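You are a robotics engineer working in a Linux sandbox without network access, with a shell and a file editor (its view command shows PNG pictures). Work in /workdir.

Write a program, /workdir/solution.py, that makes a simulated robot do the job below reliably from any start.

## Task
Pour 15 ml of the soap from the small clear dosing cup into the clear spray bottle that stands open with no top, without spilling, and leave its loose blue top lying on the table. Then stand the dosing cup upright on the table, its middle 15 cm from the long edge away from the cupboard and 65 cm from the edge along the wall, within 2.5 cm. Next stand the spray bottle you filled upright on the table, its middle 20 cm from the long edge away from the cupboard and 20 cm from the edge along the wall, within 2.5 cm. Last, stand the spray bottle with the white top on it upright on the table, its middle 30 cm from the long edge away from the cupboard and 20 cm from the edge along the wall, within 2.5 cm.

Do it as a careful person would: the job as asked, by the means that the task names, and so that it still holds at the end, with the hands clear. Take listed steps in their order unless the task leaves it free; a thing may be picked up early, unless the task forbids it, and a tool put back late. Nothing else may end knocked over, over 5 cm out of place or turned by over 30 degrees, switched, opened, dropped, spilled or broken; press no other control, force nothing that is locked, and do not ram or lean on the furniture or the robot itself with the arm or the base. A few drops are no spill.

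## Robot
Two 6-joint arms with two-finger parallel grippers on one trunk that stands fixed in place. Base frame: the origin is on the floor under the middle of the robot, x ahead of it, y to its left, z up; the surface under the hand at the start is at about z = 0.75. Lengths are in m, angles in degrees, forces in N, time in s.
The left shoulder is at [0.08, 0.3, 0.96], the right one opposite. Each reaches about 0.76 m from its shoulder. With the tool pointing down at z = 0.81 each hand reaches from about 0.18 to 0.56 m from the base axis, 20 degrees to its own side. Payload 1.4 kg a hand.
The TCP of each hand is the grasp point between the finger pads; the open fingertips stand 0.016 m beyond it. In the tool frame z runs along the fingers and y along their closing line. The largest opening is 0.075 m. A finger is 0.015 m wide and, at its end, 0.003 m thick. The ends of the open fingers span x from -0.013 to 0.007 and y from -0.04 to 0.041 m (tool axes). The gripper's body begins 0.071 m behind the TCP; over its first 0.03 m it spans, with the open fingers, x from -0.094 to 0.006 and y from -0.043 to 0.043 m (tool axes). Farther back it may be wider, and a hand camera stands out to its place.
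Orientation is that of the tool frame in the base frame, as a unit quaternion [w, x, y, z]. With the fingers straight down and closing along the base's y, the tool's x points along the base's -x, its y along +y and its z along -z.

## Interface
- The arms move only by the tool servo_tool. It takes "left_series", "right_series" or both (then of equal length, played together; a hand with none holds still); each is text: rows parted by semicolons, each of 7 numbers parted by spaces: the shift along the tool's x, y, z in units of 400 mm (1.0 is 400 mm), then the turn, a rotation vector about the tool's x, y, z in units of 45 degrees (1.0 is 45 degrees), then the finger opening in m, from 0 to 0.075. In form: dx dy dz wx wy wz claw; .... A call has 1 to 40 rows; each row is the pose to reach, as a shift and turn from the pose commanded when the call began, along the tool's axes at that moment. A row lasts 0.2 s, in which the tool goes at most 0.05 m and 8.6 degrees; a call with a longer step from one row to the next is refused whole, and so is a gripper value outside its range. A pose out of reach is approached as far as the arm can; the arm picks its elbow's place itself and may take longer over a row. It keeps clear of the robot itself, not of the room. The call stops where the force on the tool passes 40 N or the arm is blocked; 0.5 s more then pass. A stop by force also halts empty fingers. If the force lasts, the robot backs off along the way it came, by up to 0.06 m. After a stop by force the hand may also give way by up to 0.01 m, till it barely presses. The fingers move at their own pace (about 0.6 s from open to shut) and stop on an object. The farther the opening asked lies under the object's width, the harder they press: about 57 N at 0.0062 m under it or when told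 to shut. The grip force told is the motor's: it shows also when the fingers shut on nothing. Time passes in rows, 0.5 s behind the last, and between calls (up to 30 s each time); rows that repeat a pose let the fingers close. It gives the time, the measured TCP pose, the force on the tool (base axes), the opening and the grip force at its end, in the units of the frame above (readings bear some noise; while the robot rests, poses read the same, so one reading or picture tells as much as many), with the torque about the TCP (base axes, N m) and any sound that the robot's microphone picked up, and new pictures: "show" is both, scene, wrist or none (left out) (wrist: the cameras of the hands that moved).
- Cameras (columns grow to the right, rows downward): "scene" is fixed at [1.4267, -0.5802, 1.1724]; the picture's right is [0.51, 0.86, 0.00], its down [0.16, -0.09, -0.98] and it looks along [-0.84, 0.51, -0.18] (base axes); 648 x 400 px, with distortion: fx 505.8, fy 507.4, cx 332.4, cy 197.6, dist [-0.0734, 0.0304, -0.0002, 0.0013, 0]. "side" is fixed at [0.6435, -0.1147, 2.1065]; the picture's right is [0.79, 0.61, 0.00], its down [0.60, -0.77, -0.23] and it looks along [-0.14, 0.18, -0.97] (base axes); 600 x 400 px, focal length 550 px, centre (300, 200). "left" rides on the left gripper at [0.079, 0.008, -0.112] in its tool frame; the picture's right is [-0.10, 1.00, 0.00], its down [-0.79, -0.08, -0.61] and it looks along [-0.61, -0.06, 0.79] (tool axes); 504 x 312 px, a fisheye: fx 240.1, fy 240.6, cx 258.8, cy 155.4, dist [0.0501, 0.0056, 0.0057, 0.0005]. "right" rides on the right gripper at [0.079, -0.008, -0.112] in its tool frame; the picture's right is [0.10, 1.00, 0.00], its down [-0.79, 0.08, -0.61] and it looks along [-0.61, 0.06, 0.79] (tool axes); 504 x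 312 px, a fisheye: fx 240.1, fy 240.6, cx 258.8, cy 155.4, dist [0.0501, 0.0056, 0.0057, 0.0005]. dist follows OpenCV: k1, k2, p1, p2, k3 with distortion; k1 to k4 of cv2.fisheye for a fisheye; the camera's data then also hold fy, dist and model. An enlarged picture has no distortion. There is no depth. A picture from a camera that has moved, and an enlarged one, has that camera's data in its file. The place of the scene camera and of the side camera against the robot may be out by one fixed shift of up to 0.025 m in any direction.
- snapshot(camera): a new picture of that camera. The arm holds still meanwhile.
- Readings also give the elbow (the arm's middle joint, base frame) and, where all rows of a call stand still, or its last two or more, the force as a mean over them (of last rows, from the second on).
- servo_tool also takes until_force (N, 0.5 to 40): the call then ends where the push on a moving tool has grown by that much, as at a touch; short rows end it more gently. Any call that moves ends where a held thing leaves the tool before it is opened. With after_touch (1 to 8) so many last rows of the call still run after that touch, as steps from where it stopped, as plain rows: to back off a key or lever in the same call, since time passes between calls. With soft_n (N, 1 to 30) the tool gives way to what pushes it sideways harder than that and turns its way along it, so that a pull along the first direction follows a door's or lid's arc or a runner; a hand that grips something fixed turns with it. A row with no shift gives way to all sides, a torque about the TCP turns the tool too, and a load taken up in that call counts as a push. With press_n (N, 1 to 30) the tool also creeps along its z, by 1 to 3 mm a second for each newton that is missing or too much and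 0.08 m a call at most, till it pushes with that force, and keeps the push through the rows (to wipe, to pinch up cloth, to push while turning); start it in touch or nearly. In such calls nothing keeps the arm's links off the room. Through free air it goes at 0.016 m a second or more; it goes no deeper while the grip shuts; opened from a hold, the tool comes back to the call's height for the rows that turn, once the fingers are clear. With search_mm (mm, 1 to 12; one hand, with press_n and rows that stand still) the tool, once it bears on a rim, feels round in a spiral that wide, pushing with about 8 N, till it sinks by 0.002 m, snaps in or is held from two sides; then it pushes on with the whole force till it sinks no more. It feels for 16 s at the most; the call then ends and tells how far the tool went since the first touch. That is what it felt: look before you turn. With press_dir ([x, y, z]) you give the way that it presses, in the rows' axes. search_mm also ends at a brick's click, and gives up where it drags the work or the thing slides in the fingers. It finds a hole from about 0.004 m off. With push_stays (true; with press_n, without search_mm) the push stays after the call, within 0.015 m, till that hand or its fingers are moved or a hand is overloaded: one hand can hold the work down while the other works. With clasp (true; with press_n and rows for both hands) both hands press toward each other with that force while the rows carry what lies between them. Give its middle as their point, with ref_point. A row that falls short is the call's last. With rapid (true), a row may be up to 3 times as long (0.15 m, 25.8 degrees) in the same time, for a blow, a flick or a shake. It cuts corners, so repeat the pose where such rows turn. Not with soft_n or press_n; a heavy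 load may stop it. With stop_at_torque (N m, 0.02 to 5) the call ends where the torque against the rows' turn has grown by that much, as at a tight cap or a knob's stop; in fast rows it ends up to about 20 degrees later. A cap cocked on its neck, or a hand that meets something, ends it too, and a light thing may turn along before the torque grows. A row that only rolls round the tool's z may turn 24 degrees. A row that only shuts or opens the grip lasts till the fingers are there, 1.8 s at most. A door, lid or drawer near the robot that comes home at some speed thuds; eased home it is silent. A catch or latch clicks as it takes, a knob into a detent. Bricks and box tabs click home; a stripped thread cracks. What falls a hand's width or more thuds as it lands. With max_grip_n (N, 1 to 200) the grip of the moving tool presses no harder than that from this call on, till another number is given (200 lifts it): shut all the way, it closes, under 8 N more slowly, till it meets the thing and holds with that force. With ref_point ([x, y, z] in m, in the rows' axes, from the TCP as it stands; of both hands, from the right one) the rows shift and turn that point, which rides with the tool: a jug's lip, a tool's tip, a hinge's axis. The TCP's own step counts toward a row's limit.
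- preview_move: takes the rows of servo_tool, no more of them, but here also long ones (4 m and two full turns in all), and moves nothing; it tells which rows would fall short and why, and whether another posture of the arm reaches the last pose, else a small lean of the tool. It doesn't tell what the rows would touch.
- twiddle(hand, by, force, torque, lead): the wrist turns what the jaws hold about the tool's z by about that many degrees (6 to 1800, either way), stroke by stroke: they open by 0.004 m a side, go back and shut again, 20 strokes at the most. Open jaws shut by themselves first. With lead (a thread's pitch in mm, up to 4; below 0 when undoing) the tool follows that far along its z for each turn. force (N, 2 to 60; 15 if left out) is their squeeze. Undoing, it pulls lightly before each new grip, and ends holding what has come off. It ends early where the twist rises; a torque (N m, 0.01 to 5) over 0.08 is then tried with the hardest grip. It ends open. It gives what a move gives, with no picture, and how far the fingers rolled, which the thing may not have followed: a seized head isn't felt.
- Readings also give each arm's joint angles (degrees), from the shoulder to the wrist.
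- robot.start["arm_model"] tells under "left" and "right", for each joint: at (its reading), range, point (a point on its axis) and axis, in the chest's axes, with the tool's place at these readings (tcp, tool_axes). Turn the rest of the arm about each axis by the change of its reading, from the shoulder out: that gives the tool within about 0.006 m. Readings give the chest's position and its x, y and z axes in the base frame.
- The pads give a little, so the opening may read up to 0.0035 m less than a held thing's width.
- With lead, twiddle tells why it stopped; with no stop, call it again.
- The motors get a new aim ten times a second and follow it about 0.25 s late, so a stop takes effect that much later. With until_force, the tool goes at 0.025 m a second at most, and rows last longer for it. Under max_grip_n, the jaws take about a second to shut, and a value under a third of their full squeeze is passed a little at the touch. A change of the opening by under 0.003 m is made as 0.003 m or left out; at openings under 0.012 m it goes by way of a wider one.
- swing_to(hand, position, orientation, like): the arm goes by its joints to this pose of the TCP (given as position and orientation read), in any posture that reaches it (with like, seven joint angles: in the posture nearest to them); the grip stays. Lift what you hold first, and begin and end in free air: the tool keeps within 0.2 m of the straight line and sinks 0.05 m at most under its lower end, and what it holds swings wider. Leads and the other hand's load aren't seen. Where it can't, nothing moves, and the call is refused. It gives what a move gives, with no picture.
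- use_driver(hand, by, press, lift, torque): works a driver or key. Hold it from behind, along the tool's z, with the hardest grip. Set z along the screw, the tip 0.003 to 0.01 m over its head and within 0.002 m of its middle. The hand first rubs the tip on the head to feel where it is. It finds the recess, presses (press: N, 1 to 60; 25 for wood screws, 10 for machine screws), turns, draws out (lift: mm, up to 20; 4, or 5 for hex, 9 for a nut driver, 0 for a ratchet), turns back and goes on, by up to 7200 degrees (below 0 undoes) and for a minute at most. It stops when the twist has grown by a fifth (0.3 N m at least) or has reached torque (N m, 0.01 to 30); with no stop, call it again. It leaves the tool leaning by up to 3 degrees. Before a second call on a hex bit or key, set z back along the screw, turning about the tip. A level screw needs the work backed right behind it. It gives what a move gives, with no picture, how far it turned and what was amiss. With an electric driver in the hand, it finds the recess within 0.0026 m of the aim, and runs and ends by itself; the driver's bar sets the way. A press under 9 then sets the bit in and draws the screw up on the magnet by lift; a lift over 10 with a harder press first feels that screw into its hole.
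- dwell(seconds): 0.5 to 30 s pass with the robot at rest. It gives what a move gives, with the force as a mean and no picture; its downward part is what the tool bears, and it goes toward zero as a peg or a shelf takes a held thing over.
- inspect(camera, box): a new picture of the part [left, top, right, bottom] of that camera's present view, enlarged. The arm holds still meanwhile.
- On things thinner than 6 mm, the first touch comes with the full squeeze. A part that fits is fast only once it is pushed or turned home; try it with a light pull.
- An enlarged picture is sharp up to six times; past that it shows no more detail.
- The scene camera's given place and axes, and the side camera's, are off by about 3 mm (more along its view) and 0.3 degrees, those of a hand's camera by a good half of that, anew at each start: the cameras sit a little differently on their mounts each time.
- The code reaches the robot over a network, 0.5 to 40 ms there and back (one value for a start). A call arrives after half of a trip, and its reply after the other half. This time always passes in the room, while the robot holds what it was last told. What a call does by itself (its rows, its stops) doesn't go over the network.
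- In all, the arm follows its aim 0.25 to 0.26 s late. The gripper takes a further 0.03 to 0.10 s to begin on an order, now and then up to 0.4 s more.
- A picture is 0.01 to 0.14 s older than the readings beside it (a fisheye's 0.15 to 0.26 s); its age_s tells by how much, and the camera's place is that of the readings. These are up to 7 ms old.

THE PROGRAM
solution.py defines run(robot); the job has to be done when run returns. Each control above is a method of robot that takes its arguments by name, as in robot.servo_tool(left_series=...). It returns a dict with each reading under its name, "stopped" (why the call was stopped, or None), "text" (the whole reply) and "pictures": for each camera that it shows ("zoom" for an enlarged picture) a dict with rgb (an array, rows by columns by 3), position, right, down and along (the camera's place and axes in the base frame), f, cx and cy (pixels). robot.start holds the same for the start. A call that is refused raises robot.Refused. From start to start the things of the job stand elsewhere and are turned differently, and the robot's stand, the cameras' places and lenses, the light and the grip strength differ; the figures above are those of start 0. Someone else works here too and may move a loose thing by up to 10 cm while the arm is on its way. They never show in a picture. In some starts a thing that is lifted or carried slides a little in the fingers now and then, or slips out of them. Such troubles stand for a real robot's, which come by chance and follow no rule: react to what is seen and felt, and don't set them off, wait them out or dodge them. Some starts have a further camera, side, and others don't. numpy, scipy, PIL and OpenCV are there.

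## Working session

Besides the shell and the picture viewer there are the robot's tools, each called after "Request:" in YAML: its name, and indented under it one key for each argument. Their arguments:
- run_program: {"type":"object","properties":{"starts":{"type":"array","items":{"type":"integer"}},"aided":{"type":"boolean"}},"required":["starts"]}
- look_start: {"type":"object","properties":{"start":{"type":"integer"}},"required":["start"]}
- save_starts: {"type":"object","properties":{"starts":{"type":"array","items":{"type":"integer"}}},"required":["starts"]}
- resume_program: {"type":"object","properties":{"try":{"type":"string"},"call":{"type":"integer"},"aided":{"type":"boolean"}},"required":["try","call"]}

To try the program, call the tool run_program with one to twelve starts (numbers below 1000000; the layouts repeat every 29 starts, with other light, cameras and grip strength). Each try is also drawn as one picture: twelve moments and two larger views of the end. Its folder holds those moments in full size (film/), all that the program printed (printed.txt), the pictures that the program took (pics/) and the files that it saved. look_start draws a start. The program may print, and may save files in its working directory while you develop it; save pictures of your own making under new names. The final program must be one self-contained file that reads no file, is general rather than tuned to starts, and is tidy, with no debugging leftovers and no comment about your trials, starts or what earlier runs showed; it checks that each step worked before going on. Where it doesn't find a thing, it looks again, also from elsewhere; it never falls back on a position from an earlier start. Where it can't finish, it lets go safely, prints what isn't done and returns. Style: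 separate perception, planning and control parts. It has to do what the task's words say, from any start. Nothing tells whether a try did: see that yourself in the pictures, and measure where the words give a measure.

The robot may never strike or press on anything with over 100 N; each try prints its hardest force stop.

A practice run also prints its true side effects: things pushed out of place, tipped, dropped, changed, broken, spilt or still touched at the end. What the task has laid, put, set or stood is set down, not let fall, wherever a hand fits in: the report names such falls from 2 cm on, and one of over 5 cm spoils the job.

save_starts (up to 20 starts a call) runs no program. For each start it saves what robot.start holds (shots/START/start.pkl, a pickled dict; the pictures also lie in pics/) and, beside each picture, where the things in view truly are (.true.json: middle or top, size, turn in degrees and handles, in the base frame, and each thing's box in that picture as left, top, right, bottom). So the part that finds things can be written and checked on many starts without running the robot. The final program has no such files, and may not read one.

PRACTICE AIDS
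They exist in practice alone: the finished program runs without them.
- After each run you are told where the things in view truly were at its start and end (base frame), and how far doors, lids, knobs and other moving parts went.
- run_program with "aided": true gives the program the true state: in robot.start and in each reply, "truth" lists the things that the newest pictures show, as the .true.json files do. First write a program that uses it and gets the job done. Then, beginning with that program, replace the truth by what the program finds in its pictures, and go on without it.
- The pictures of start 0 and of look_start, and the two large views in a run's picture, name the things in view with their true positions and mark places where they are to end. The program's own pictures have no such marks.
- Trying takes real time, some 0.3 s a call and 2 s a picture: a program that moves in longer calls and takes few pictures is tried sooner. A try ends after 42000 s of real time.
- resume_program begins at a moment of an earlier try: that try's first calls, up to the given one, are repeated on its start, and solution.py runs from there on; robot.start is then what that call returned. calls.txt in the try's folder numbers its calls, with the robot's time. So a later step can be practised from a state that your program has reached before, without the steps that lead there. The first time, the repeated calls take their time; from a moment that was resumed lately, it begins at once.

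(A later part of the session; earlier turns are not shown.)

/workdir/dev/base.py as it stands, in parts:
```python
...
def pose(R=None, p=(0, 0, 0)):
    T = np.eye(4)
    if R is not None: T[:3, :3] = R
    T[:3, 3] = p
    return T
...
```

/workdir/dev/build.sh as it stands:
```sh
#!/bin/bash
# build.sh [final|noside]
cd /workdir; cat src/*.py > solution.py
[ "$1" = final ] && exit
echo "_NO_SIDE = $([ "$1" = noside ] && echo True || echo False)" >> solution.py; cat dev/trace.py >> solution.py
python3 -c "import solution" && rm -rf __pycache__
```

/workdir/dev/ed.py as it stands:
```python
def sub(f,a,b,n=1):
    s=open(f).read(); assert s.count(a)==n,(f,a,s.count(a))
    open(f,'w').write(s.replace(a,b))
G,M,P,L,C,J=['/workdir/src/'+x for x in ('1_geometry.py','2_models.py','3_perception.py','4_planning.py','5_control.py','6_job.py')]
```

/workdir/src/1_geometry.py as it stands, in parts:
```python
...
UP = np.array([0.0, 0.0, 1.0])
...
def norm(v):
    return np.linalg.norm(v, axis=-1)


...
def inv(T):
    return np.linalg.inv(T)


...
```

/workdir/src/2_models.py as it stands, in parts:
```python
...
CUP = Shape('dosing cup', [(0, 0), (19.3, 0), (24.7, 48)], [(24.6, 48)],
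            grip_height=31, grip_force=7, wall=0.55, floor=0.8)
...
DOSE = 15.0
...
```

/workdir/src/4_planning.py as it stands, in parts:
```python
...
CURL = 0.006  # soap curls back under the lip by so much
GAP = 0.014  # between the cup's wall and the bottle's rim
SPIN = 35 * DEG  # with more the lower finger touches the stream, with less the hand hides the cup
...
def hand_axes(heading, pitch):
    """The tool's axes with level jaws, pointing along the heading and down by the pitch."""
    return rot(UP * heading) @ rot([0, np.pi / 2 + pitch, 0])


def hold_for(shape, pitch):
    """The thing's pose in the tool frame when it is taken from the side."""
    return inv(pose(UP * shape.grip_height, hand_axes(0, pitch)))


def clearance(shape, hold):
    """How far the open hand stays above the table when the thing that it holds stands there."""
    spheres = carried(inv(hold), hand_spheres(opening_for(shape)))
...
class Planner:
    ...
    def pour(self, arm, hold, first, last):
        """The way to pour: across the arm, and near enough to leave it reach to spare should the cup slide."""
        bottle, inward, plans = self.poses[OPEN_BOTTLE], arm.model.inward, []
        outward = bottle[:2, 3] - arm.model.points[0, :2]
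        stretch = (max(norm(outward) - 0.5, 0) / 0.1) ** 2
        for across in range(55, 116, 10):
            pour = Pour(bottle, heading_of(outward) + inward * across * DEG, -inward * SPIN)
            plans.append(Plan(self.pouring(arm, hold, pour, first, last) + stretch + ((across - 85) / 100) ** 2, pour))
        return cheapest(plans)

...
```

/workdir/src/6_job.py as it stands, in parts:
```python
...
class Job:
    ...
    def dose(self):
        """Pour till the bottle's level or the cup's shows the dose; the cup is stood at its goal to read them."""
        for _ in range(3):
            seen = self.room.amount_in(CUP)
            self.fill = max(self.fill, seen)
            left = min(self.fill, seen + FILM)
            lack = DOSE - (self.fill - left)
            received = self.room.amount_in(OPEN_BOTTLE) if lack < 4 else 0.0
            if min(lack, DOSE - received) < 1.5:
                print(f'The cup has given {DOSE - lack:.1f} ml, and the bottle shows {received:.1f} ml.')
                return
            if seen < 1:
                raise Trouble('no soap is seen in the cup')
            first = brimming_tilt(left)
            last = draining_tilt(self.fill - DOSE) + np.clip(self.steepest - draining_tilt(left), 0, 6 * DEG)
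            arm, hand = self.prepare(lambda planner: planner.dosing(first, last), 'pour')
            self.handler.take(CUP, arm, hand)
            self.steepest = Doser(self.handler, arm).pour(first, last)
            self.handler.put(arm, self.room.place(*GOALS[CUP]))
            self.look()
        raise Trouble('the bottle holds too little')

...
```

```bash
cd /workdir/dev; python3 - <<'EOF'
from ed import *
sub(L, '''    """The thing's pose in the tool frame when it is taken from the side."""
    return inv(pose(UP * shape.grip_height, hand_axes(0, pitch)))
''', '''    """The thing's pose in the tool frame when it is taken from the side.

    The cup is taken a little short of its middle, which keeps the fingertips away from the stream.
    """
    return inv(pose([-0.0025 if shape is CUP else 0, 0, shape.grip_height], hand_axes(0, pitch)))
''')
sub(L, "(max(norm(outward) - 0.5, 0) / 0.1) ** 2", "(max(norm(outward) - 0.5, 0) / 0.07) ** 2")
sub(J, "print(f'The cup has given {DOSE - lack:.1f} ml, and the bottle shows {received:.1f} ml.')",
       "print(f'The cup shows {seen:.1f} of its {self.fill:.1f} ml, and the bottle {received:.1f} ml.')")
EOF
./build.sh final
(timeout 560 python3 fake.py 0 2 5 6 7 9 10 1 3 4 8 11 12 13 15 > /tmp/f1.txt 2>&1 &) ; timeout 540 python3 fake.py 14 17 18 22 23 26 27 16 19 20 21 24 25 28 > /tmp/f2.txt 2>&1; sleep 30; cat /tmp/f1.txt /tmp/f2.txt | sed 's/The cup shows//; s/and the bottle//; s/ the spray bottle with the white top/ slim/; s/ z0//g' | cut -c1-190
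```

```text
 0  6.4 of its 20.0 ml,  13.6 ml. Done.  t 154 pics 237 cpu 8 ml 13.6 spill 0.0 [1. 0. 0.] gap 6 open t31 (0.89, 'carry slim') open dosi open spra
 2  6.4 of its 20.0 ml,  13.6 ml. Done.  t 161 pics 228 cpu 10 ml 13.6 spill 0.0 [1. 0. 0.] gap 6 open t18 (0.43, 'move slim') open dosi open spra
 5  6.4 of its 20.0 ml,  13.6 ml. Done.  t 161 pics 222 cpu 9 ml 13.6 spill 0.0 [0. 0. 1.] gap 6 open t19 (0.79, 'carry slim') open dosi open spra
 6  6.4 of its 20.0 ml,  13.6 ml. Done.  t 156 pics 238 cpu 6 ml 13.6 spill 0.0 [1. 0. 0.] gap 6 open t31 (0.89, 'carry slim') open dosi open spra
 7  6.4 of its 20.0 ml,  13.6 ml. Done.  t 155 pics 229 cpu 5 ml 13.6 spill 0.0 [0. 0. 1.] gap 6 open t19 (0.8, 'carry slim') open dosi open spra
 9  6.4 of its 20.0 ml,  13.6 ml. Done.  t 153 pics 234 cpu 6 ml 13.6 spill 0.0 [1. 0. 0.] gap 5 open t122 (0.81, 'carry slim') open dosi open spra
10  6.4 of its 20.0 ml,  13.6 ml. Done.  t 161 pics 232 cpu 10 ml 13.6 spill 0.0 [1. 0. 1.] gap 6 open t31 (0.8, 'carry slim') open dosi open spra
 1  6.4 of its 20.0 ml,  13.6 ml. Done.  t 132 pics 200 cpu 4 ml 13.6 spill 0.0 [1. 0. 1.] gap 6 open t102 (0.79, 'carry slim') dosi open spra
 3  6.4 of its 20.0 ml,  13.6 ml. Done.  t 127 pics 197 cpu 2 ml 13.6 spill 0.0 [0. 0. 0.] gap 5 open t93 (0.79, 'carry slim') dosi open spra
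 4  6.4 of its 20.0 ml,  13.6 ml. Done.  t 127 pics 207 cpu 2 ml 13.6 spill 0.0 [1. 0. 0.] gap 6 open t95 (0.43, 'move slim') dosi open spra
 8  6.4 of its 20.0 ml,  13.6 ml. Done.  t 127 pics 206 cpu 2 ml 13.6 spill 0.0 [1. 0. 0.] gap 6 spra t121 (0.89, 'carry slim') dosi open spra
11  6.4 of its 20.0 ml,  13.6 ml. Done.  t 132 pics 199 cpu 4 ml 13.6 spill 0.0 [1. 0. 0.] gap 6 open t101 (0.89, 'carry slim') dosi open spra
12  6.4 of its 20.0 ml,  13.6 ml. Done.  t 129 pics 204 cpu 2 ml 13.6 spill 0.0 [1. 0. 1.] gap 6 open t99 (0.79, 'carry slim') dosi open spra
13  6.4 of its 20.0 ml,  13.6 ml. Done.  t 131 pics 204 cpu 2 ml 13.6 spill 0.0 [1. 0. 0.] gap 6 spra t123 (0.88, 'carry slim') dosi open spra
15  6.4 of its 20.0 ml,  13.6 ml. Done.  t 126 pics 199 cpu 3 ml 13.6 spill 0.0 [1. 0. 1.] gap 6 open t79 (0.8, 'carry slim') dosi open spra
14  6.4 of its 20.0 ml,  13.6 ml. Done.  t 152 pics 233 cpu 7 ml 13.6 spill 0.0 [1. 0. 0.] gap 5 open t121 (0.81, 'carry slim') open dosi open spra
17  6.4 of its 20.0 ml,  13.6 ml. Done.  t 158 pics 233 cpu 7 ml 13.6 spill 0.0 [1. 0. 1.] gap 6 open t32 (0.8, 'carry slim') open dosi open spra
18  6.4 of its 20.0 ml,  13.6 ml. Done.  t 154 pics 236 cpu 7 ml 13.6 spill 0.0 [0. 0. 0.] gap 6 open t32 (0.8, 'carry slim') open dosi open spra
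22  6.4 of its 20.0 ml,  13.6 ml. Done.  t 156 pics 229 cpu 7 ml 13.6 spill 0.0 [1. 0. 0.] gap 6 spra t150 (0.88, 'carry slim') open dosi open spra
23  6.4 of its 20.0 ml,  13.6 ml. Done.  t 155 pics 236 cpu 7 ml 13.6 spill 0.0 [1. 0. 0.] gap 6 open t125 (0.89, 'carry slim') open dosi open spra
26  6.4 of its 20.0 ml,  13.6 ml. Done.  t 159 pics 230 cpu 8 ml 13.6 spill 0.0 [1. 0. 0.] gap 6 open t31 (0.89, 'carry slim') open dosi open spra
27  6.4 of its 20.0 ml,  13.6 ml. Done.  t 156 pics 235 cpu 10 ml 13.6 spill 0.0 [0. 0. 1.] gap 6 open t125 (0.8, 'carry slim') open dosi open spra
16  6.4 of its 20.0 ml,  13.6 ml. Done.  t 127 pics 205 cpu 2 ml 13.6 spill 0.0 [1. 0. 0.] gap 6 spra t121 (0.88, 'carry slim') dosi open spra
19  6.4 of its 20.0 ml,  13.6 ml. Done.  t 124 pics 200 cpu 2 ml 13.6 spill 0.0 [1. 0. 0.] gap 6 spra t118 (0.88, 'carry slim') dosi open spra
20  6.4 of its 20.0 ml,  13.6 ml. Done.  t 132 pics 203 cpu 2 ml 13.6 spill 0.0 [1. 0. 0.] gap 6 open t98 (0.9, 'carry slim') dosi open spra
21  6.4 of its 20.0 ml,  13.6 ml. Done.  t 140 pics 195 cpu 4 ml 13.6 spill 0.0 [1. 0. 0.] gap 6 open t105 (0.96, 'carry the dosing cup') dosi open spra
24  6.4 of its 20.0 ml,  13.6 ml. Done.  t 128 pics 206 cpu 2 ml 13.6 spill 0.0 [1. 0. 0.] gap 6 open t81 (0.91, 'carry slim') dosi open spra
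25  6.4 of its 20.0 ml,  13.6 ml. Done.  t 134 pics 203 cpu 4 ml 13.6 spill 0.0 [1. 0. 0.] gap 6 open t89 (0.8, 'carry slim') dosi open spra
28  6.4 of its 20.0 ml,  13.6 ml. Done.  t 131 pics 198 cpu 2 ml 13.6 spill 0.0 [0. 0. 0.] gap 5 open t98 (0.79, 'carry slim') dosi open spra
```

Request:
run_program:
  starts: [426,427,428,429,430,431,432,433,434,435,436,437]

```text
start 426: the program ran to its end; ended at 218 s after 285 calls; force stops 0; side effects: none; picture: runs/037_start426/film.png
truly, at the start (base frame, m): dosing cup middle [0.702, -0.106, 0.774], turned 179.0 degrees; tall spray bottle middle [0.435, 0.0, 0.803], turned -6.0 degrees; table top top [0.85, -0.175, 0.75], turned 0.0 degrees; slim spray bottle middle [0.65, 0.12, 0.795], turned 0.0 degrees; white spray button middle [0.65, 0.12, 0.859], slid to -0.0 (shut 0.0, open 0.005); spray hood middle [0.65, 0.12, 0.856], turned 0.0 degrees; spray top middle [0.65, 0.12, 0.803], turned 0.0 degrees; jar lid middle [0.74, -0.35, 0.779], turned 0.0 degrees; travel jar middle [0.74, -0.35, 0.766], turned 0.0 degrees; bottle cap middle [0.75, -0.48, 0.831], turned -85.0 degrees; medium travel bottle middle [0.75, -0.48, 0.793], turned -85.0 degrees
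truly, at the end (base frame, m): dosing cup middle [0.539, -0.192, 0.774], turned -174.0 degrees; tall spray bottle middle [0.585, 0.253, 0.803], turned 38.0 degrees; table top top [0.85, -0.175, 0.75], turned 0.0 degrees; slim spray bottle middle [0.682, 0.253, 0.795], turned -10.0 degrees; white spray button middle [0.682, 0.253, 0.859], slid to -0.0 (shut 0.0, open 0.005); spray hood middle [0.682, 0.253, 0.856], turned -10.0 degrees; spray top middle [0.682, 0.253, 0.803], turned -10.0 degrees
truly, parts that move: white spray button slides from 0 (shut) to 5 (open) mm: -0 at the start, -0 to -0 on the way, -0 at the end; blue spray button slides from 0 (shut) to 5 (open) mm: -0 at the start, -0 to -0 on the way, -0 at the end; soap pump slides from 0 (shut) to 11 (open) mm: -0 at the start, -0 to -0 on the way, -0 at the end; pump swivel turns from 0 (shut) to 360 (open) degrees: 0 at the start, 0 to 0 on the way, 0 at the end
The cup shows 1.6 of its 19.5 ml, and the bottle 17.2 ml.
Done.

start 427: the program ran to its end; ended at 253 s after 279 calls; force stops 0; side effects: none; picture: runs/037_start427/film.png
truly, at the start (base frame, m): dosing cup middle [0.372, -0.091, 0.774], turned 8.0 degrees; tall spray bottle middle [0.537, 0.057, 0.803], turned 149.0 degrees; table top top [0.7, -0.175, 0.75], turned 0.0 degrees; slim spray bottle middle [0.5, 0.12, 0.795], turned 0.0 degrees; white spray button middle [0.5, 0.12, 0.859], slid to -0.0 (shut 0.0, open 0.005); spray hood middle [0.5, 0.12, 0.856], turned 0.0 degrees; spray top middle [0.5, 0.12, 0.803], turned 0.0 degrees; jar lid middle [0.59, -0.35, 0.779], turned 0.0 degrees; travel jar middle [0.59, -0.35, 0.766], turned 0.0 degrees; medium travel bottle middle [0.6, -0.48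, 0.793], turned -85.0 degrees; spray top middle [0.65, 0.132, 0.762], turned 0.0 degrees; sponge middle [0.72, -0.35, 0.766]; bottle cap middle [0.69, -0.485, 0.831], turned -95.0 degrees; medium travel bottle middle [0.69, -0.485, 0.793], turned -95.0 degrees; blue spray button middle [0.65, 0.069, 0.762], slid to -0.0 (shut 0.0, open 0.005)
truly, at the end (base frame, m): dosing cup middle [0.385, -0.202, 0.774], turned 2.0 degrees; tall spray bottle middle [0.441, 0.257, 0.803], turned 143.0 degrees; table top top [0.7, -0.175, 0.75], turned 0.0 degrees; slim spray bottle middle [0.534, 0.249, 0.795], turned 2.0 degrees; white spray button middle [0.534, 0.249, 0.859], slid to -0.0 (shut 0.0, open 0.005); spray hood middle [0.534, 0.249, 0.856], turned 2.0 degrees; spray top middle [0.534, 0.249, 0.803], turned 2.0 degrees; jar lid middle [0.59, -0.35, 0.779], turned 0.0 degrees; travel jar middle [0.59, -0.35, 0.766], turned 0.0 degrees; bottle cap middle [0.6, -0.48, 0.831], turned -85.0 degrees; medium travel bottle middle [0.6, -0.48, 0.793], turned -85.0 degrees; spray top middle [0.65, 0.132, 0.762], turned 0.0 degrees; bottle cap middle [0.69, -0.485, 0.831], turned -95.0 degrees; blue spray button middle [0.65, 0.069, 0.762], slid to -0.0 (shut 0.0, open 0.005); sponge middle [0.72, -0.35, 0.766]; medium travel bottle middle [0.69, -0.485, 0.793], turned -95.0 degrees
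truly, parts that move: white spray button slides from 0 (shut) to 5 (open) mm: -0 at the start, -0 to -0 on the way, -0 at the end; blue spray button slides from 0 (shut) to 5 (open) mm: -0 at the start, -0 to -0 on the way, -0 at the end; pump swivel turns from 0 (shut) to 360 (open) degrees: 0 at the start, 0 to 0 on the way, 0 at the end; soap pump slides from 0 (shut) to 11 (open) mm: -0 at the start, -0 to -0 on the way, -0 at the end
The cup shows 4.3 of its 20.4 ml, and the bottle 14.8 ml.
Done.

start 428: the program ran to its end; ended at 253 s after 315 calls; force stops 0; side effects: none; picture: runs/037_start428/film.png
truly, at the start (base frame, m): dosing cup middle [0.712, -0.206, 0.774], turned -6.0 degrees; tall spray bottle middle [0.648, -0.015, 0.803], turned -166.0 degrees; table top top [0.8, -0.175, 0.75], turned 0.0 degrees; slim spray bottle middle [0.6, 0.12, 0.795], turned 0.0 degrees; white spray button middle [0.6, 0.12, 0.859], slid to -0.0 (shut 0.0, open 0.005); spray hood middle [0.6, 0.12, 0.856], turned 0.0 degrees; spray top middle [0.6, 0.12, 0.803], turned 0.0 degrees; jar lid middle [0.69, -0.35, 0.779], turned 0.0 degrees; travel jar middle [0.69, -0.35, 0.766], turned 0.0 degrees; bottle cap middle [0.7, -0.48, 0.831], turned -85.0 degrees; medium travel bottle middle [0.7, -0.48, 0.793], turned -85.0 degrees; spray top middle [0.75, 0.132, 0.762], turned 0.0 degrees; bottle cap middle [0.79, -0.485, 0.831], turned -95.0 degrees; blue spray button middle [0.75, 0.069, 0.762], slid to -0.0 (shut 0.0, open 0.005); sponge middle [0.82, -0.35, 0.766]; medium travel bottle middle [0.79, -0.485, 0.793], turned -95.0 degrees
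truly, at the end (base frame, m): dosing cup middle [0.489, -0.199, 0.774], turned -13.0 degrees; tall spray bottle middle [0.537, 0.254, 0.803], turned -135.0 degrees; table top top [0.8, -0.175, 0.75], turned 0.0 degrees; slim spray bottle middle [0.637, 0.249, 0.795], turned 0.0 degrees; white spray button middle [0.637, 0.249, 0.859], slid to -0.0 (shut 0.0, open 0.005); spray hood middle [0.637, 0.249, 0.856], turned 0.0 degrees; spray top middle [0.637, 0.249, 0.803], turned 0.0 degrees; jar lid middle [0.69, -0.35, 0.779], turned 0.0 degrees; travel jar middle [0.69, -0.35, 0.766], turned 0.0 degrees
truly, parts that move: white spray button slides from 0 (shut) to 5 (open) mm: -0 at the start, -0 to -0 on the way, -0 at the end; blue spray button slides from 0 (shut) to 5 (open) mm: -0 at the start, -0 to -0 on the way, -0 at the end; pump swivel turns from 0 (shut) to 360 (open) degrees: 0 at the start, 0 to 0 on the way, 0 at the end; soap pump slides from 0 (shut) to 11 (open) mm: -0 at the start, -0 to -0 on the way, -0 at the end
The cup shows 1.0 of its 19.9 ml, and the bottle 15.0 ml.
Done.

start 429: the program ran to its end; ended at 249 s after 315 calls; force stops 0; side effects: none; picture: runs/037_start429/film.png
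truly, at the start (base frame, m): dosing cup middle [0.589, -0.204, 0.774], turned -73.0 degrees; tall spray bottle middle [0.52, 0.064, 0.803], turned -36.0 degrees; table top top [0.75, -0.125, 0.75], turned 0.0 degrees; slim spray bottle middle [0.55, 0.17, 0.795], turned 0.0 degrees; white spray button middle [0.55, 0.17, 0.859], slid to -0.0 (shut 0.0, open 0.005); spray hood middle [0.55, 0.17, 0.856], turned 0.0 degrees; spray top middle [0.55, 0.17, 0.803], turned 0.0 degrees; jar lid middle [0.64, -0.3, 0.779], turned 0.0 degrees; travel jar middle [0.64, -0.3, 0.766], turned 0.0 degrees; bottle cap middle [0.65, -0.43, 0.831], turned -85.0 degrees; medium travel bottle middle [0.65, -0.43, 0.793], turned -85.0 degrees; spray top middle [0.7, 0.182, 0.762], turned 0.0 degrees; bottle cap middle [0.74, -0.435, 0.831], turned -95.0 degrees; blue spray button middle [0.7, 0.119, 0.762], slid to -0.0 (shut 0.0, open 0.005); medium travel bottle middle [0.74, -0.435, 0.793], turned -95.0 degrees; sponge middle [0.77, -0.3, 0.766]
truly, at the end (base frame, m): dosing cup middle [0.433, -0.143, 0.774], turned -86.0 degrees; tall spray bottle middle [0.488, 0.302, 0.803], turned -4.0 degrees; table top top [0.75, -0.125, 0.75], turned 0.0 degrees; slim spray bottle middle [0.591, 0.3, 0.795], turned 39.0 degrees; white spray button middle [0.591, 0.3, 0.859], slid to -0.0 (shut 0.0, open 0.005); spray hood middle [0.591, 0.3, 0.856], turned 39.0 degrees; spray top middle [0.591, 0.3, 0.803], turned 39.0 degrees; jar lid middle [0.64, -0.3, 0.779], turned 0.0 degrees; travel jar middle [0.64, -0.3, 0.766], turned 0.0 degrees; bottle cap middle [0.65, -0.43, 0.831], turned -85.0 degrees; medium travel bottle middle [0.65, -0.43, 0.793], turned -85.0 degrees; spray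 top middle [0.7, 0.182, 0.762], turned 0.0 degrees; blue spray button middle [0.7, 0.119, 0.762], slid to -0.0 (shut 0.0, open 0.005)
truly, parts that move: white spray button slides from 0 (shut) to 5 (open) mm: -0 at the start, -0 to -0 on the way, -0 at the end; blue spray button slides from 0 (shut) to 5 (open) mm: -0 at the start, -0 to -0 on the way, -0 at the end; pump swivel turns from 0 (shut) to 360 (open) degrees: 0 at the start, 0 to 0 on the way, 0 at the end; soap pump slides from 0 (shut) to 11 (open) mm: -0 at the start, -0 to -0 on the way, -0 at the end
The cup shows 3.8 of its 19.6 ml, and the bottle 15.2 ml.
Done.

start 430: the program ran to its end; ended at 200 s after 277 calls; force stops 0; side effects: none; picture: runs/037_start430/film.png
truly, at the start (base frame, m): dosing cup middle [0.529, -0.115, 0.774], turned 29.0 degrees; tall spray bottle middle [0.426, -0.014, 0.803], turned 178.0 degrees; table top top [0.85, -0.175, 0.75], turned 0.0 degrees; slim spray bottle middle [0.65, 0.12, 0.795], turned 0.0 degrees; white spray button middle [0.65, 0.12, 0.859], slid to -0.0 (shut 0.0, open 0.005); spray hood middle [0.65, 0.12, 0.856], turned 0.0 degrees; spray top middle [0.65, 0.12, 0.803], turned 0.0 degrees; jar lid middle [0.74, -0.35, 0.779], turned 0.0 degrees; travel jar middle [0.74, -0.35, 0.766], turned 0.0 degrees; bottle cap middle [0.75, -0.48, 0.831], turned -85.0 degrees; medium travel bottle middle [0.75, -0.48, 0.793], turned -85.0 degrees
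truly, at the end (base frame, m): dosing cup middle [0.542, -0.196, 0.774], turned 21.0 degrees; tall spray bottle middle [0.586, 0.248, 0.803], turned -149.0 degrees; table top top [0.85, -0.175, 0.75], turned 0.0 degrees; slim spray bottle middle [0.684, 0.25, 0.795], turned 38.0 degrees; white spray button middle [0.684, 0.25, 0.859], slid to -0.0 (shut 0.0, open 0.005); spray hood middle [0.684, 0.25, 0.856], turned 38.0 degrees; spray top middle [0.684, 0.25, 0.803], turned 38.0 degrees; jar lid middle [0.74, -0.35, 0.779], turned 0.0 degrees
truly, parts that move: white spray button slides from 0 (shut) to 5 (open) mm: -0 at the start, -0 to -0 on the way, -0 at the end; blue spray button slides from 0 (shut) to 5 (open) mm: -0 at the start, -0 to -0 on the way, -0 at the end; pump swivel turns from 0 (shut) to 360 (open) degrees: 0 at the start, 0 to 0 on the way, 0 at the end; soap pump slides from 0 (shut) to 11 (open) mm: -0 at the start, -0 to -0 on the way, -0 at the end
The cup shows 3.6 of its 20.3 ml, and the bottle 16.0 ml.
Done.

start 431: the program ran to its end; ended at 258 s after 332 calls; force stops 0; side effects: none; picture: runs/037_start431/film.png
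truly, at the start (base frame, m): dosing cup middle [0.49, -0.15, 0.774], turned -51.0 degrees; tall spray bottle middle [0.42, 0.032, 0.803], turned 115.0 degrees; table top top [0.75, -0.175, 0.75], turned 0.0 degrees; slim spray bottle middle [0.55, 0.12, 0.795], turned 0.0 degrees; white spray button middle [0.55, 0.12, 0.859], slid to -0.0 (shut 0.0, open 0.005); spray hood middle [0.55, 0.12, 0.856], turned 0.0 degrees; spray top middle [0.55, 0.12, 0.803], turned 0.0 degrees; jar lid middle [0.64, -0.35, 0.779], turned 0.0 degrees; travel jar middle [0.64, -0.35, 0.766], turned 0.0 degrees; bottle cap middle [0.65, -0.48, 0.831], turned -85.0 degrees; medium travel bottle middle [0.65, -0.48, 0.793], turned -85.0 degrees; spray top middle [0.7, 0.132, 0.762], turned 0.0 degrees; bottle cap middle [0.74, -0.485, 0.831], turned -95.0 degrees; sponge middle [0.77, -0.35, 0.766]; medium travel bottle middle [0.74, -0.485, 0.793], turned -95.0 degrees; blue spray button middle [0.7, 0.069, 0.762], slid to -0.0 (shut 0.0, open 0.005)
truly, at the end (base frame, m): dosing cup middle [0.435, -0.203, 0.774], turned -62.0 degrees; tall spray bottle middle [0.488, 0.251, 0.803], turned 132.0 degrees; table top top [0.75, -0.175, 0.75], turned 0.0 degrees; slim spray bottle middle [0.585, 0.249, 0.795], turned -10.0 degrees; white spray button middle [0.585, 0.249, 0.859], slid to -0.0 (shut 0.0, open 0.005); spray hood middle [0.585, 0.249, 0.856], turned -10.0 degrees; spray top middle [0.585, 0.249, 0.803], turned -10.0 degrees; jar lid middle [0.64, -0.35, 0.779], turned 0.0 degrees; travel jar middle [0.64, -0.35, 0.766], turned 0.0 degrees; bottle cap middle [0.65, -0.48, 0.831], turned -85.0 degrees; medium travel bottle middle [0.65, -0.48, 0.793], turned -85.0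 degrees
truly, parts that move: white spray button slides from 0 (shut) to 5 (open) mm: -0 at the start, -0 to -0 on the way, -0 at the end; blue spray button slides from 0 (shut) to 5 (open) mm: -0 at the start, -0 to -0 on the way, -0 at the end; pump swivel turns from 0 (shut) to 360 (open) degrees: 0 at the start, 0 to 0 on the way, 0 at the end; soap pump slides from 0 (shut) to 11 (open) mm: -0 at the start, -0 to -0 on the way, -0 at the end
The cup shows 2.6 of its 20.2 ml, and the bottle 15.0 ml.
Starting over: the spray bottle with the white top has slid in the fingers.
Done.

start 432: the program ran to its end; ended at 249 s after 313 calls; force stops 0; side effects: none; picture: runs/037_start432/film.png
truly, at the start (base frame, m): dosing cup middle [0.675, -0.224, 0.774], turned 90.0 degrees; tall spray bottle middle [0.606, -0.039, 0.803], turned 59.0 degrees; table top top [0.8, -0.175, 0.75], turned 0.0 degrees; slim spray bottle middle [0.6, 0.12, 0.795], turned 0.0 degrees; white spray button middle [0.6, 0.12, 0.859], slid to -0.0 (shut 0.0, open 0.005); spray hood middle [0.6, 0.12, 0.856], turned 0.0 degrees; spray top middle [0.6, 0.12, 0.803], turned 0.0 degrees; jar lid middle [0.69, -0.35, 0.779], turned 0.0 degrees; travel jar middle [0.69, -0.35, 0.766], turned 0.0 degrees; bottle cap middle [0.7, -0.48, 0.831], turned -85.0 degrees; medium travel bottle middle [0.7, -0.48, 0.793], turned -85.0 degrees; spray top middle [0.75, 0.132, 0.762], turned 0.0 degrees; blue spray button middle [0.75, 0.069, 0.762], slid to -0.0 (shut 0.0, open 0.005); bottle cap middle [0.79, -0.485, 0.831], turned -95.0 degrees; sponge middle [0.82, -0.35, 0.766]; medium travel bottle middle [0.79, -0.485, 0.793], turned -95.0 degrees
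truly, at the end (base frame, m): dosing cup middle [0.488, -0.201, 0.774], turned 68.0 degrees; tall spray bottle middle [0.532, 0.251, 0.803], turned 83.0 degrees; table top top [0.8, -0.175, 0.75], turned 0.0 degrees; slim spray bottle middle [0.635, 0.249, 0.795], turned 47.0 degrees; white spray button middle [0.635, 0.249, 0.859], slid to -0.0 (shut 0.0, open 0.005); spray hood middle [0.635, 0.249, 0.856], turned 47.0 degrees; spray top middle [0.635, 0.249, 0.803], turned 47.0 degrees; jar lid middle [0.69, -0.35, 0.779], turned 0.0 degrees; travel jar middle [0.69, -0.35, 0.766], turned 0.0 degrees
truly, parts that move: white spray button slides from 0 (shut) to 5 (open) mm: -0 at the start, -0 to -0 on the way, -0 at the end; blue spray button slides from 0 (shut) to 5 (open) mm: -0 at the start, -0 to -0 on the way, -0 at the end; pump swivel turns from 0 (shut) to 360 (open) degrees: 0 at the start, 0 to 0 on the way, 0 at the end; soap pump slides from 0 (shut) to 11 (open) mm: -0 at the start, -0 to -0 on the way, -0 at the end
The cup shows 2.7 of its 20.3 ml, and the bottle 15.1 ml.
Done.

start 433: the program ran to its end; ended at 276 s after 310 calls; force stops 0; side effects: none; picture: runs/037_start433/film.png
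truly, at the start (base frame, m): dosing cup middle [0.641, -0.117, 0.774], turned 122.0 degrees; tall spray bottle middle [0.55, -0.022, 0.803], turned -16.0 degrees; table top top [0.75, -0.175, 0.75], turned 0.0 degrees; slim spray bottle middle [0.55, 0.12, 0.795], turned 0.0 degrees; white spray button middle [0.55, 0.12, 0.859], slid to -0.0 (shut 0.0, open 0.005); spray hood middle [0.55, 0.12, 0.856], turned 0.0 degrees; spray top middle [0.55, 0.12, 0.803], turned 0.0 degrees; jar lid middle [0.64, -0.35, 0.779], turned 0.0 degrees; travel jar middle [0.64, -0.35, 0.766], turned 0.0 degrees; bottle cap middle [0.65, -0.48, 0.831], turned -85.0 degrees; medium travel bottle middle [0.65, -0.48, 0.793], turned -85.0 degrees; spray top middle [0.7, 0.132, 0.762], turned 0.0 degrees; bottle cap middle [0.74, -0.485, 0.831], turned -95.0 degrees; sponge middle [0.77, -0.35, 0.766]; blue spray button middle [0.7, 0.069, 0.762], slid to -0.0 (shut 0.0, open 0.005); medium travel bottle middle [0.74, -0.485, 0.793], turned -95.0 degrees
truly, at the end (base frame, m): dosing cup middle [0.435, -0.195, 0.774], turned 89.0 degrees; tall spray bottle middle [0.492, 0.251, 0.803], turned -2.0 degrees; table top top [0.75, -0.175, 0.75], turned 0.0 degrees; slim spray bottle middle [0.592, 0.249, 0.795], turned 40.0 degrees; white spray button middle [0.592, 0.249, 0.859], slid to -0.0 (shut 0.0, open 0.005); spray hood middle [0.592, 0.249, 0.856], turned 40.0 degrees; spray top middle [0.592, 0.249, 0.803], turned 40.0 degrees; jar lid middle [0.64, -0.35, 0.779], turned 0.0 degrees; travel jar middle [0.64, -0.35, 0.766], turned 0.0 degrees; bottle cap middle [0.65, -0.48, 0.831], turned -85.0 degrees; medium travel bottle middle [0.65, -0.48, 0.793], turned -85.0 degrees
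truly, parts that move: white spray button slides from 0 (shut) to 5 (open) mm: -0 at the start, -0 to -0 on the way, -0 at the end; blue spray button slides from 0 (shut) to 5 (open) mm: -0 at the start, -0 to -0 on the way, -0 at the end; pump swivel turns from 0 (shut) to 360 (open) degrees: 0 at the start, 0 to 0 on the way, 0 at the end; soap pump slides from 0 (shut) to 11 (open) mm: -0 at the start, -0 to -0 on the way, -0 at the end
The cup shows 3.5 of its 20.2 ml, and the bottle 16.2 ml.
Done.

start 434: the program ran to its end; ended at 204 s after 282 calls; force stops 0; side effects: none; picture: runs/037_start434/film.png
truly, at the start (base frame, m): dosing cup middle [0.481, -0.274, 0.774], turned -56.0 degrees; tall spray bottle middle [0.459, -0.08, 0.803], turned -63.0 degrees; table top top [0.7, -0.175, 0.75], turned 0.0 degrees; slim spray bottle middle [0.5, 0.12, 0.795], turned 0.0 degrees; white spray button middle [0.5, 0.12, 0.859], slid to -0.0 (shut 0.0, open 0.005); spray hood middle [0.5, 0.12, 0.856], turned 0.0 degrees; spray top middle [0.5, 0.12, 0.803], turned 0.0 degrees; jar lid middle [0.59, -0.35, 0.779], turned 0.0 degrees; travel jar middle [0.59, -0.35, 0.766], turned 0.0 degrees; bottle cap middle [0.6, -0.48, 0.831], turned -85.0 degrees; medium travel bottle middle [0.6, -0.48, 0.793], turned -85.0 degrees; spray top middle [0.65, 0.132, 0.762], turned 0.0 degrees; sponge middle [0.72, -0.35, 0.766]; bottle cap middle [0.69, -0.485, 0.831], turned -95.0 degrees; medium travel bottle middle [0.69, -0.485, 0.793], turned -95.0 degrees; blue spray button middle [0.65, 0.069, 0.762], slid to -0.0 (shut 0.0, open 0.005)
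truly, at the end (base frame, m): dosing cup middle [0.388, -0.196, 0.774], turned -76.0 degrees; tall spray bottle middle [0.437, 0.25, 0.803], turned -33.0 degrees; table top top [0.7, -0.175, 0.75], turned 0.0 degrees; slim spray bottle middle [0.537, 0.248, 0.795], turned 47.0 degrees; white spray button middle [0.537, 0.248, 0.859], slid to -0.0 (shut 0.0, open 0.005); spray hood middle [0.537, 0.248, 0.856], turned 47.0 degrees; spray top middle [0.537, 0.248, 0.803], turned 47.0 degrees; jar lid middle [0.59, -0.35, 0.779], turned 0.0 degrees; travel jar middle [0.59, -0.35, 0.766], turned 0.0 degrees; bottle cap middle [0.6, -0.48, 0.831], turned -85.0 degrees; medium travel bottle middle [0.6, -0.48, 0.793], turned -85.0 degrees; spray top middle [0.65, 0.132, 0.762], turned 0.0 degrees; blue spray button middle [0.65, 0.069, 0.762], slid to -0.0 (shut 0.0, open 0.005)
truly, parts that move: white spray button slides from 0 (shut) to 5 (open) mm: -0 at the start, -0 to -0 on the way, -0 at the end; blue spray button slides from 0 (shut) to 5 (open) mm: -0 at the start, -0 to -0 on the way, -0 at the end; pump swivel turns from 0 (shut) to 360 (open) degrees: 0 at the start, 0 to 0 on the way, 0 at the end; soap pump slides from 0 (shut) to 11 (open) mm: -0 at the start, -0 to -0 on the way, -0 at the end
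The cup shows 3.8 of its 19.9 ml, and the bottle 15.4 ml.
Done.

start 435: the program ran to its end; ended at 250 s after 320 calls; force stops 0; side effects: none; picture: runs/037_start435/film.png
truly, at the start (base frame, m): dosing cup middle [0.666, -0.089, 0.774], turned 141.0 degrees; tall spray bottle middle [0.491, 0.129, 0.803], turned 5.0 degrees; table top top [0.75, -0.125, 0.75], turned 0.0 degrees; slim spray bottle middle [0.55, 0.17, 0.795], turned 0.0 degrees; white spray button middle [0.55, 0.17, 0.859], slid to -0.0 (shut 0.0, open 0.005); spray hood middle [0.55, 0.17, 0.856], turned 0.0 degrees; spray top middle [0.55, 0.17, 0.803], turned 0.0 degrees; jar lid middle [0.64, -0.3, 0.779], turned 0.0 degrees; travel jar middle [0.64, -0.3, 0.766], turned 0.0 degrees; bottle cap middle [0.65, -0.43, 0.831], turned -85.0 degrees; medium travel bottle middle [0.65, -0.43, 0.793], turned -85.0 degrees; spray top middle [0.7, 0.182, 0.762], turned 0.0 degrees; bottle cap middle [0.74, -0.435, 0.831], turned -95.0 degrees; blue spray button middle [0.7, 0.119, 0.762], slid to -0.0 (shut 0.0, open 0.005); medium travel bottle middle [0.74, -0.435, 0.793], turned -95.0 degrees; sponge middle [0.77, -0.3, 0.766]
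truly, at the end (base frame, m): dosing cup middle [0.442, -0.147, 0.774], turned 174.0 degrees; tall spray bottle middle [0.486, 0.304, 0.803], turned 29.0 degrees; table top top [0.75, -0.125, 0.75], turned 0.0 degrees; slim spray bottle middle [0.583, 0.3, 0.795], turned -8.0 degrees; white spray button middle [0.583, 0.3, 0.859], slid to -0.0 (shut 0.0, open 0.005); spray hood middle [0.583, 0.3, 0.856], turned -8.0 degrees; spray top middle [0.583, 0.3, 0.803], turned -8.0 degrees; jar lid middle [0.64, -0.3, 0.779], turned 0.0 degrees; travel jar middle [0.64, -0.3, 0.766], turned 0.0 degrees; bottle cap middle [0.65, -0.43, 0.831], turned -85.0 degrees; medium travel bottle middle [0.65, -0.43, 0.793], turned -85.0 degrees; spray top middle [0.7, 0.182, 0.762], turned 0.0 degrees; blue spray button middle [0.7, 0.119, 0.762], slid to -0.0 (shut 0.0, open 0.005); bottle cap middle [0.74, -0.435, 0.831], turned -95.0 degrees
truly, parts that move: white spray button slides from 0 (shut) to 5 (open) mm: -0 at the start, -0 to -0 on the way, -0 at the end; blue spray button slides from 0 (shut) to 5 (open) mm: -0 at the start, -0 to -0 on the way, -0 at the end; pump swivel turns from 0 (shut) to 360 (open) degrees: 0 at the start, 0 to 0 on the way, 0 at the end; soap pump slides from 0 (shut) to 11 (open) mm: -0 at the start, -0 to -0 on the way, -0 at the end
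The cup shows 1.6 of its 20.0 ml, and the bottle 16.4 ml.
Done.

start 436: the program ran to its end; ended at 215 s after 279 calls; force stops 0; side effects: none; picture: runs/037_start436/film.png
truly, at the start (base frame, m): dosing cup middle [0.554, -0.041, 0.774], turned -36.0 degrees; tall spray bottle middle [0.392, 0.096, 0.803], turned 92.0 degrees; table top top [0.75, -0.175, 0.75], turned 0.0 degrees; slim spray bottle middle [0.55, 0.12, 0.795], turned 0.0 degrees; white spray button middle [0.55, 0.12, 0.859], slid to -0.0 (shut 0.0, open 0.005); spray hood middle [0.55, 0.12, 0.856], turned 0.0 degrees; spray top middle [0.55, 0.12, 0.803], turned 0.0 degrees; jar lid middle [0.64, -0.35, 0.779], turned 0.0 degrees; travel jar middle [0.64, -0.35, 0.766], turned 0.0 degrees; bottle cap middle [0.65, -0.48, 0.831], turned -85.0 degrees; medium travel bottle middle [0.65, -0.48, 0.793], turned -85.0 degrees; spray top middle [0.7, 0.132, 0.762], turned 0.0 degrees; bottle cap middle [0.74, -0.485, 0.831], turned -95.0 degrees; sponge middle [0.77, -0.35, 0.766]; medium travel bottle middle [0.74, -0.485, 0.793], turned -95.0 degrees; blue spray button middle [0.7, 0.069, 0.762], slid to -0.0 (shut 0.0, open 0.005)
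truly, at the end (base frame, m): dosing cup middle [0.436, -0.198, 0.774], turned -73.0 degrees; tall spray bottle middle [0.485, 0.252, 0.803], turned 69.0 degrees; table top top [0.75, -0.175, 0.75], turned 0.0 degrees; slim spray bottle middle [0.588, 0.251, 0.795], turned -1.0 degrees; white spray button middle [0.588, 0.251, 0.859], slid to -0.0 (shut 0.0, open 0.005); spray hood middle [0.588, 0.251, 0.856], turned -1.0 degrees; spray top middle [0.588, 0.251, 0.803], turned -1.0 degrees; jar lid middle [0.64, -0.35, 0.779], turned 0.0 degrees; travel jar middle [0.64, -0.35, 0.766], turned 0.0 degrees; bottle cap middle [0.65, -0.48, 0.831], turned -85.0 degrees; medium travel bottle middle [0.65, -0.48, 0.793], turned -85.0 degrees
truly, parts that move: white spray button slides from 0 (shut) to 5 (open) mm: -0 at the start, -0 to -0 on the way, -0 at the end; blue spray button slides from 0 (shut) to 5 (open) mm: -0 at the start, -0 to -0 on the way, -0 at the end; pump swivel turns from 0 (shut) to 360 (open) degrees: 0 at the start, 0 to 0 on the way, 0 at the end; soap pump slides from 0 (shut) to 11 (open) mm: -0 at the start, -0 to -0 on the way, -0 at the end
The cup shows 4.1 of its 20.3 ml, and the bottle 15.4 ml.
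Done.

start 437: the program ran to its end; ended at 269 s after 315 calls; force stops 0; side effects: none; picture: runs/037_start437/film.png
truly, at the start (base frame, m): dosing cup middle [0.593, -0.046, 0.774], turned 85.0 degrees; tall spray bottle middle [0.582, 0.026, 0.803], turned 96.0 degrees; table top top [0.8, -0.125, 0.75], turned 0.0 degrees; slim spray bottle middle [0.6, 0.17, 0.795], turned 0.0 degrees; white spray button middle [0.6, 0.17, 0.859], slid to -0.0 (shut 0.0, open 0.005); spray hood middle [0.6, 0.17, 0.856], turned 0.0 degrees; spray top middle [0.6, 0.17, 0.803], turned 0.0 degrees; jar lid middle [0.69, -0.3, 0.779], turned 0.0 degrees; travel jar middle [0.69, -0.3, 0.766], turned 0.0 degrees; bottle cap middle [0.7, -0.43, 0.831], turned -85.0 degrees; medium travel bottle middle [0.7, -0.43, 0.793], turned -85.0 degrees; spray top middle [0.75, 0.182, 0.762], turned 0.0 degrees; blue spray button middle [0.75, 0.119, 0.762], slid to -0.0 (shut 0.0, open 0.005); bottle cap middle [0.79, -0.435, 0.831], turned -95.0 degrees; medium travel bottle middle [0.79, -0.435, 0.793], turned -95.0 degrees; sponge middle [0.82, -0.3, 0.766]
truly, at the end (base frame, m): dosing cup middle [0.487, -0.149, 0.774], turned 71.0 degrees; tall spray bottle middle [0.539, 0.303, 0.803], turned 143.0 degrees; table top top [0.8, -0.125, 0.75], turned 0.0 degrees; slim spray bottle middle [0.635, 0.301, 0.795], turned -16.0 degrees; white spray button middle [0.635, 0.301, 0.859], slid to -0.0 (shut 0.0, open 0.005); spray hood middle [0.635, 0.301, 0.856], turned -16.0 degrees; spray top middle [0.635, 0.301, 0.803], turned -16.0 degrees; jar lid middle [0.69, -0.3, 0.779], turned 0.0 degrees; travel jar middle [0.69, -0.3, 0.766], turned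 0.0 degrees; bottle cap middle [0.7, -0.43, 0.831], turned -85.0 degrees; medium travel bottle middle [0.7, -0.43, 0.793], turned -85.0 degrees
truly, parts that move: white spray button slides from 0 (shut) to 5 (open) mm: -0 at the start, -0 to -0 on the way, -0 at the end; blue spray button slides from 0 (shut) to 5 (open) mm: -0 at the start, -0 to -0 on the way, -0 at the end; pump swivel turns from 0 (shut) to 360 (open) degrees: 0 at the start, 0 to 0 on the way, 0 at the end; soap pump slides from 0 (shut) to 11 (open) mm: -0 at the start, -0 to -0 on the way, -0 at the end
The cup shows 4.5 of its 20.3 ml, and the bottle 14.4 ml.
Done.
```

```bash
cd /workdir && ls -la && wc -l solution.py && cat dev/build.sh && ls runs | tail -15 && ls dev | head -80
```

```text
total 128
drwxr-xr-x   8 agent agent  4096 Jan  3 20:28 .
drwxr-xr-x  22 root  root   4096 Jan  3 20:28 ..
drwxr-xr-x  12 agent agent  4096 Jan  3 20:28 dev
drwxr-xr-x   2 agent agent  4096 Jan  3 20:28 pics
drwxr-xr-x 207 agent agent 12288 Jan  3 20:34 runs
drwxr-xr-x  50 agent agent  4096 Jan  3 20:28 shots
-rw-r--r--   1 agent agent 76006 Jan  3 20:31 solution.py
drwxr-xr-x   2 agent agent  4096 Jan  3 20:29 src
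drwxr-xr-x   3 agent agent  4096 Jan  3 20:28 start0
1562 solution.py
#!/bin/bash
# build.sh [final|noside]
cd /workdir; cat src/*.py > solution.py
[ "$1" = final ] && exit
echo "_NO_SIDE = $([ "$1" = noside ] && echo True || echo False)" >> solution.py; cat dev/trace.py >> solution.py
python3 -c "import solution" && rm -rf __pycache__
036_start424
036_start425
037_start426
037_start427
037_start428
037_start429
037_start430
037_start431
037_start432
037_start433
037_start434
037_start435
037_start436
037_start437
x023_start317
a.png
b.png
base.py
build.sh
c.png
e1.py
e2.py
e3.py
e4.py
e5.py
e6.py
e7.py
ed.py
exp.py
fake.py
lib.py
m_left.png
m_right.png
m_scene.png
m_side.png
mk8.py
raw.py
show.py
sol_023.py
src_013
src_021
src_023
src_027
src_029
src_031
src_032b
src_034
src_035
src_old
sum.py
t.py
t2.py
t8.py
t_arms.py
t_bot.py
t_cal.py
t_cup.py
t_curtain.py
t_dep.py
t_drift.py
t_edge.py
t_fin.py
t_fit.py
t_g.py
t_h2.py
t_h3.py
t_held.py
t_hold.py
t_l2.py
t_lag.py
t_lift.py
t_look.py
t_lvl.py
t_marks.py
t_mouth.py
t_move.py
t_plan.py
t_post.py
t_pour.py
t_pour2.py
t_reach.py
t_reg.py
t_sc.py
t_sl.py
t_soap.py
t_spin.py
t_st.py
t_st2.py
t_stream.py
t_stream2.py
t_survey.py
t_tab.py
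t_tint.py
t_z.py
tools.py
```

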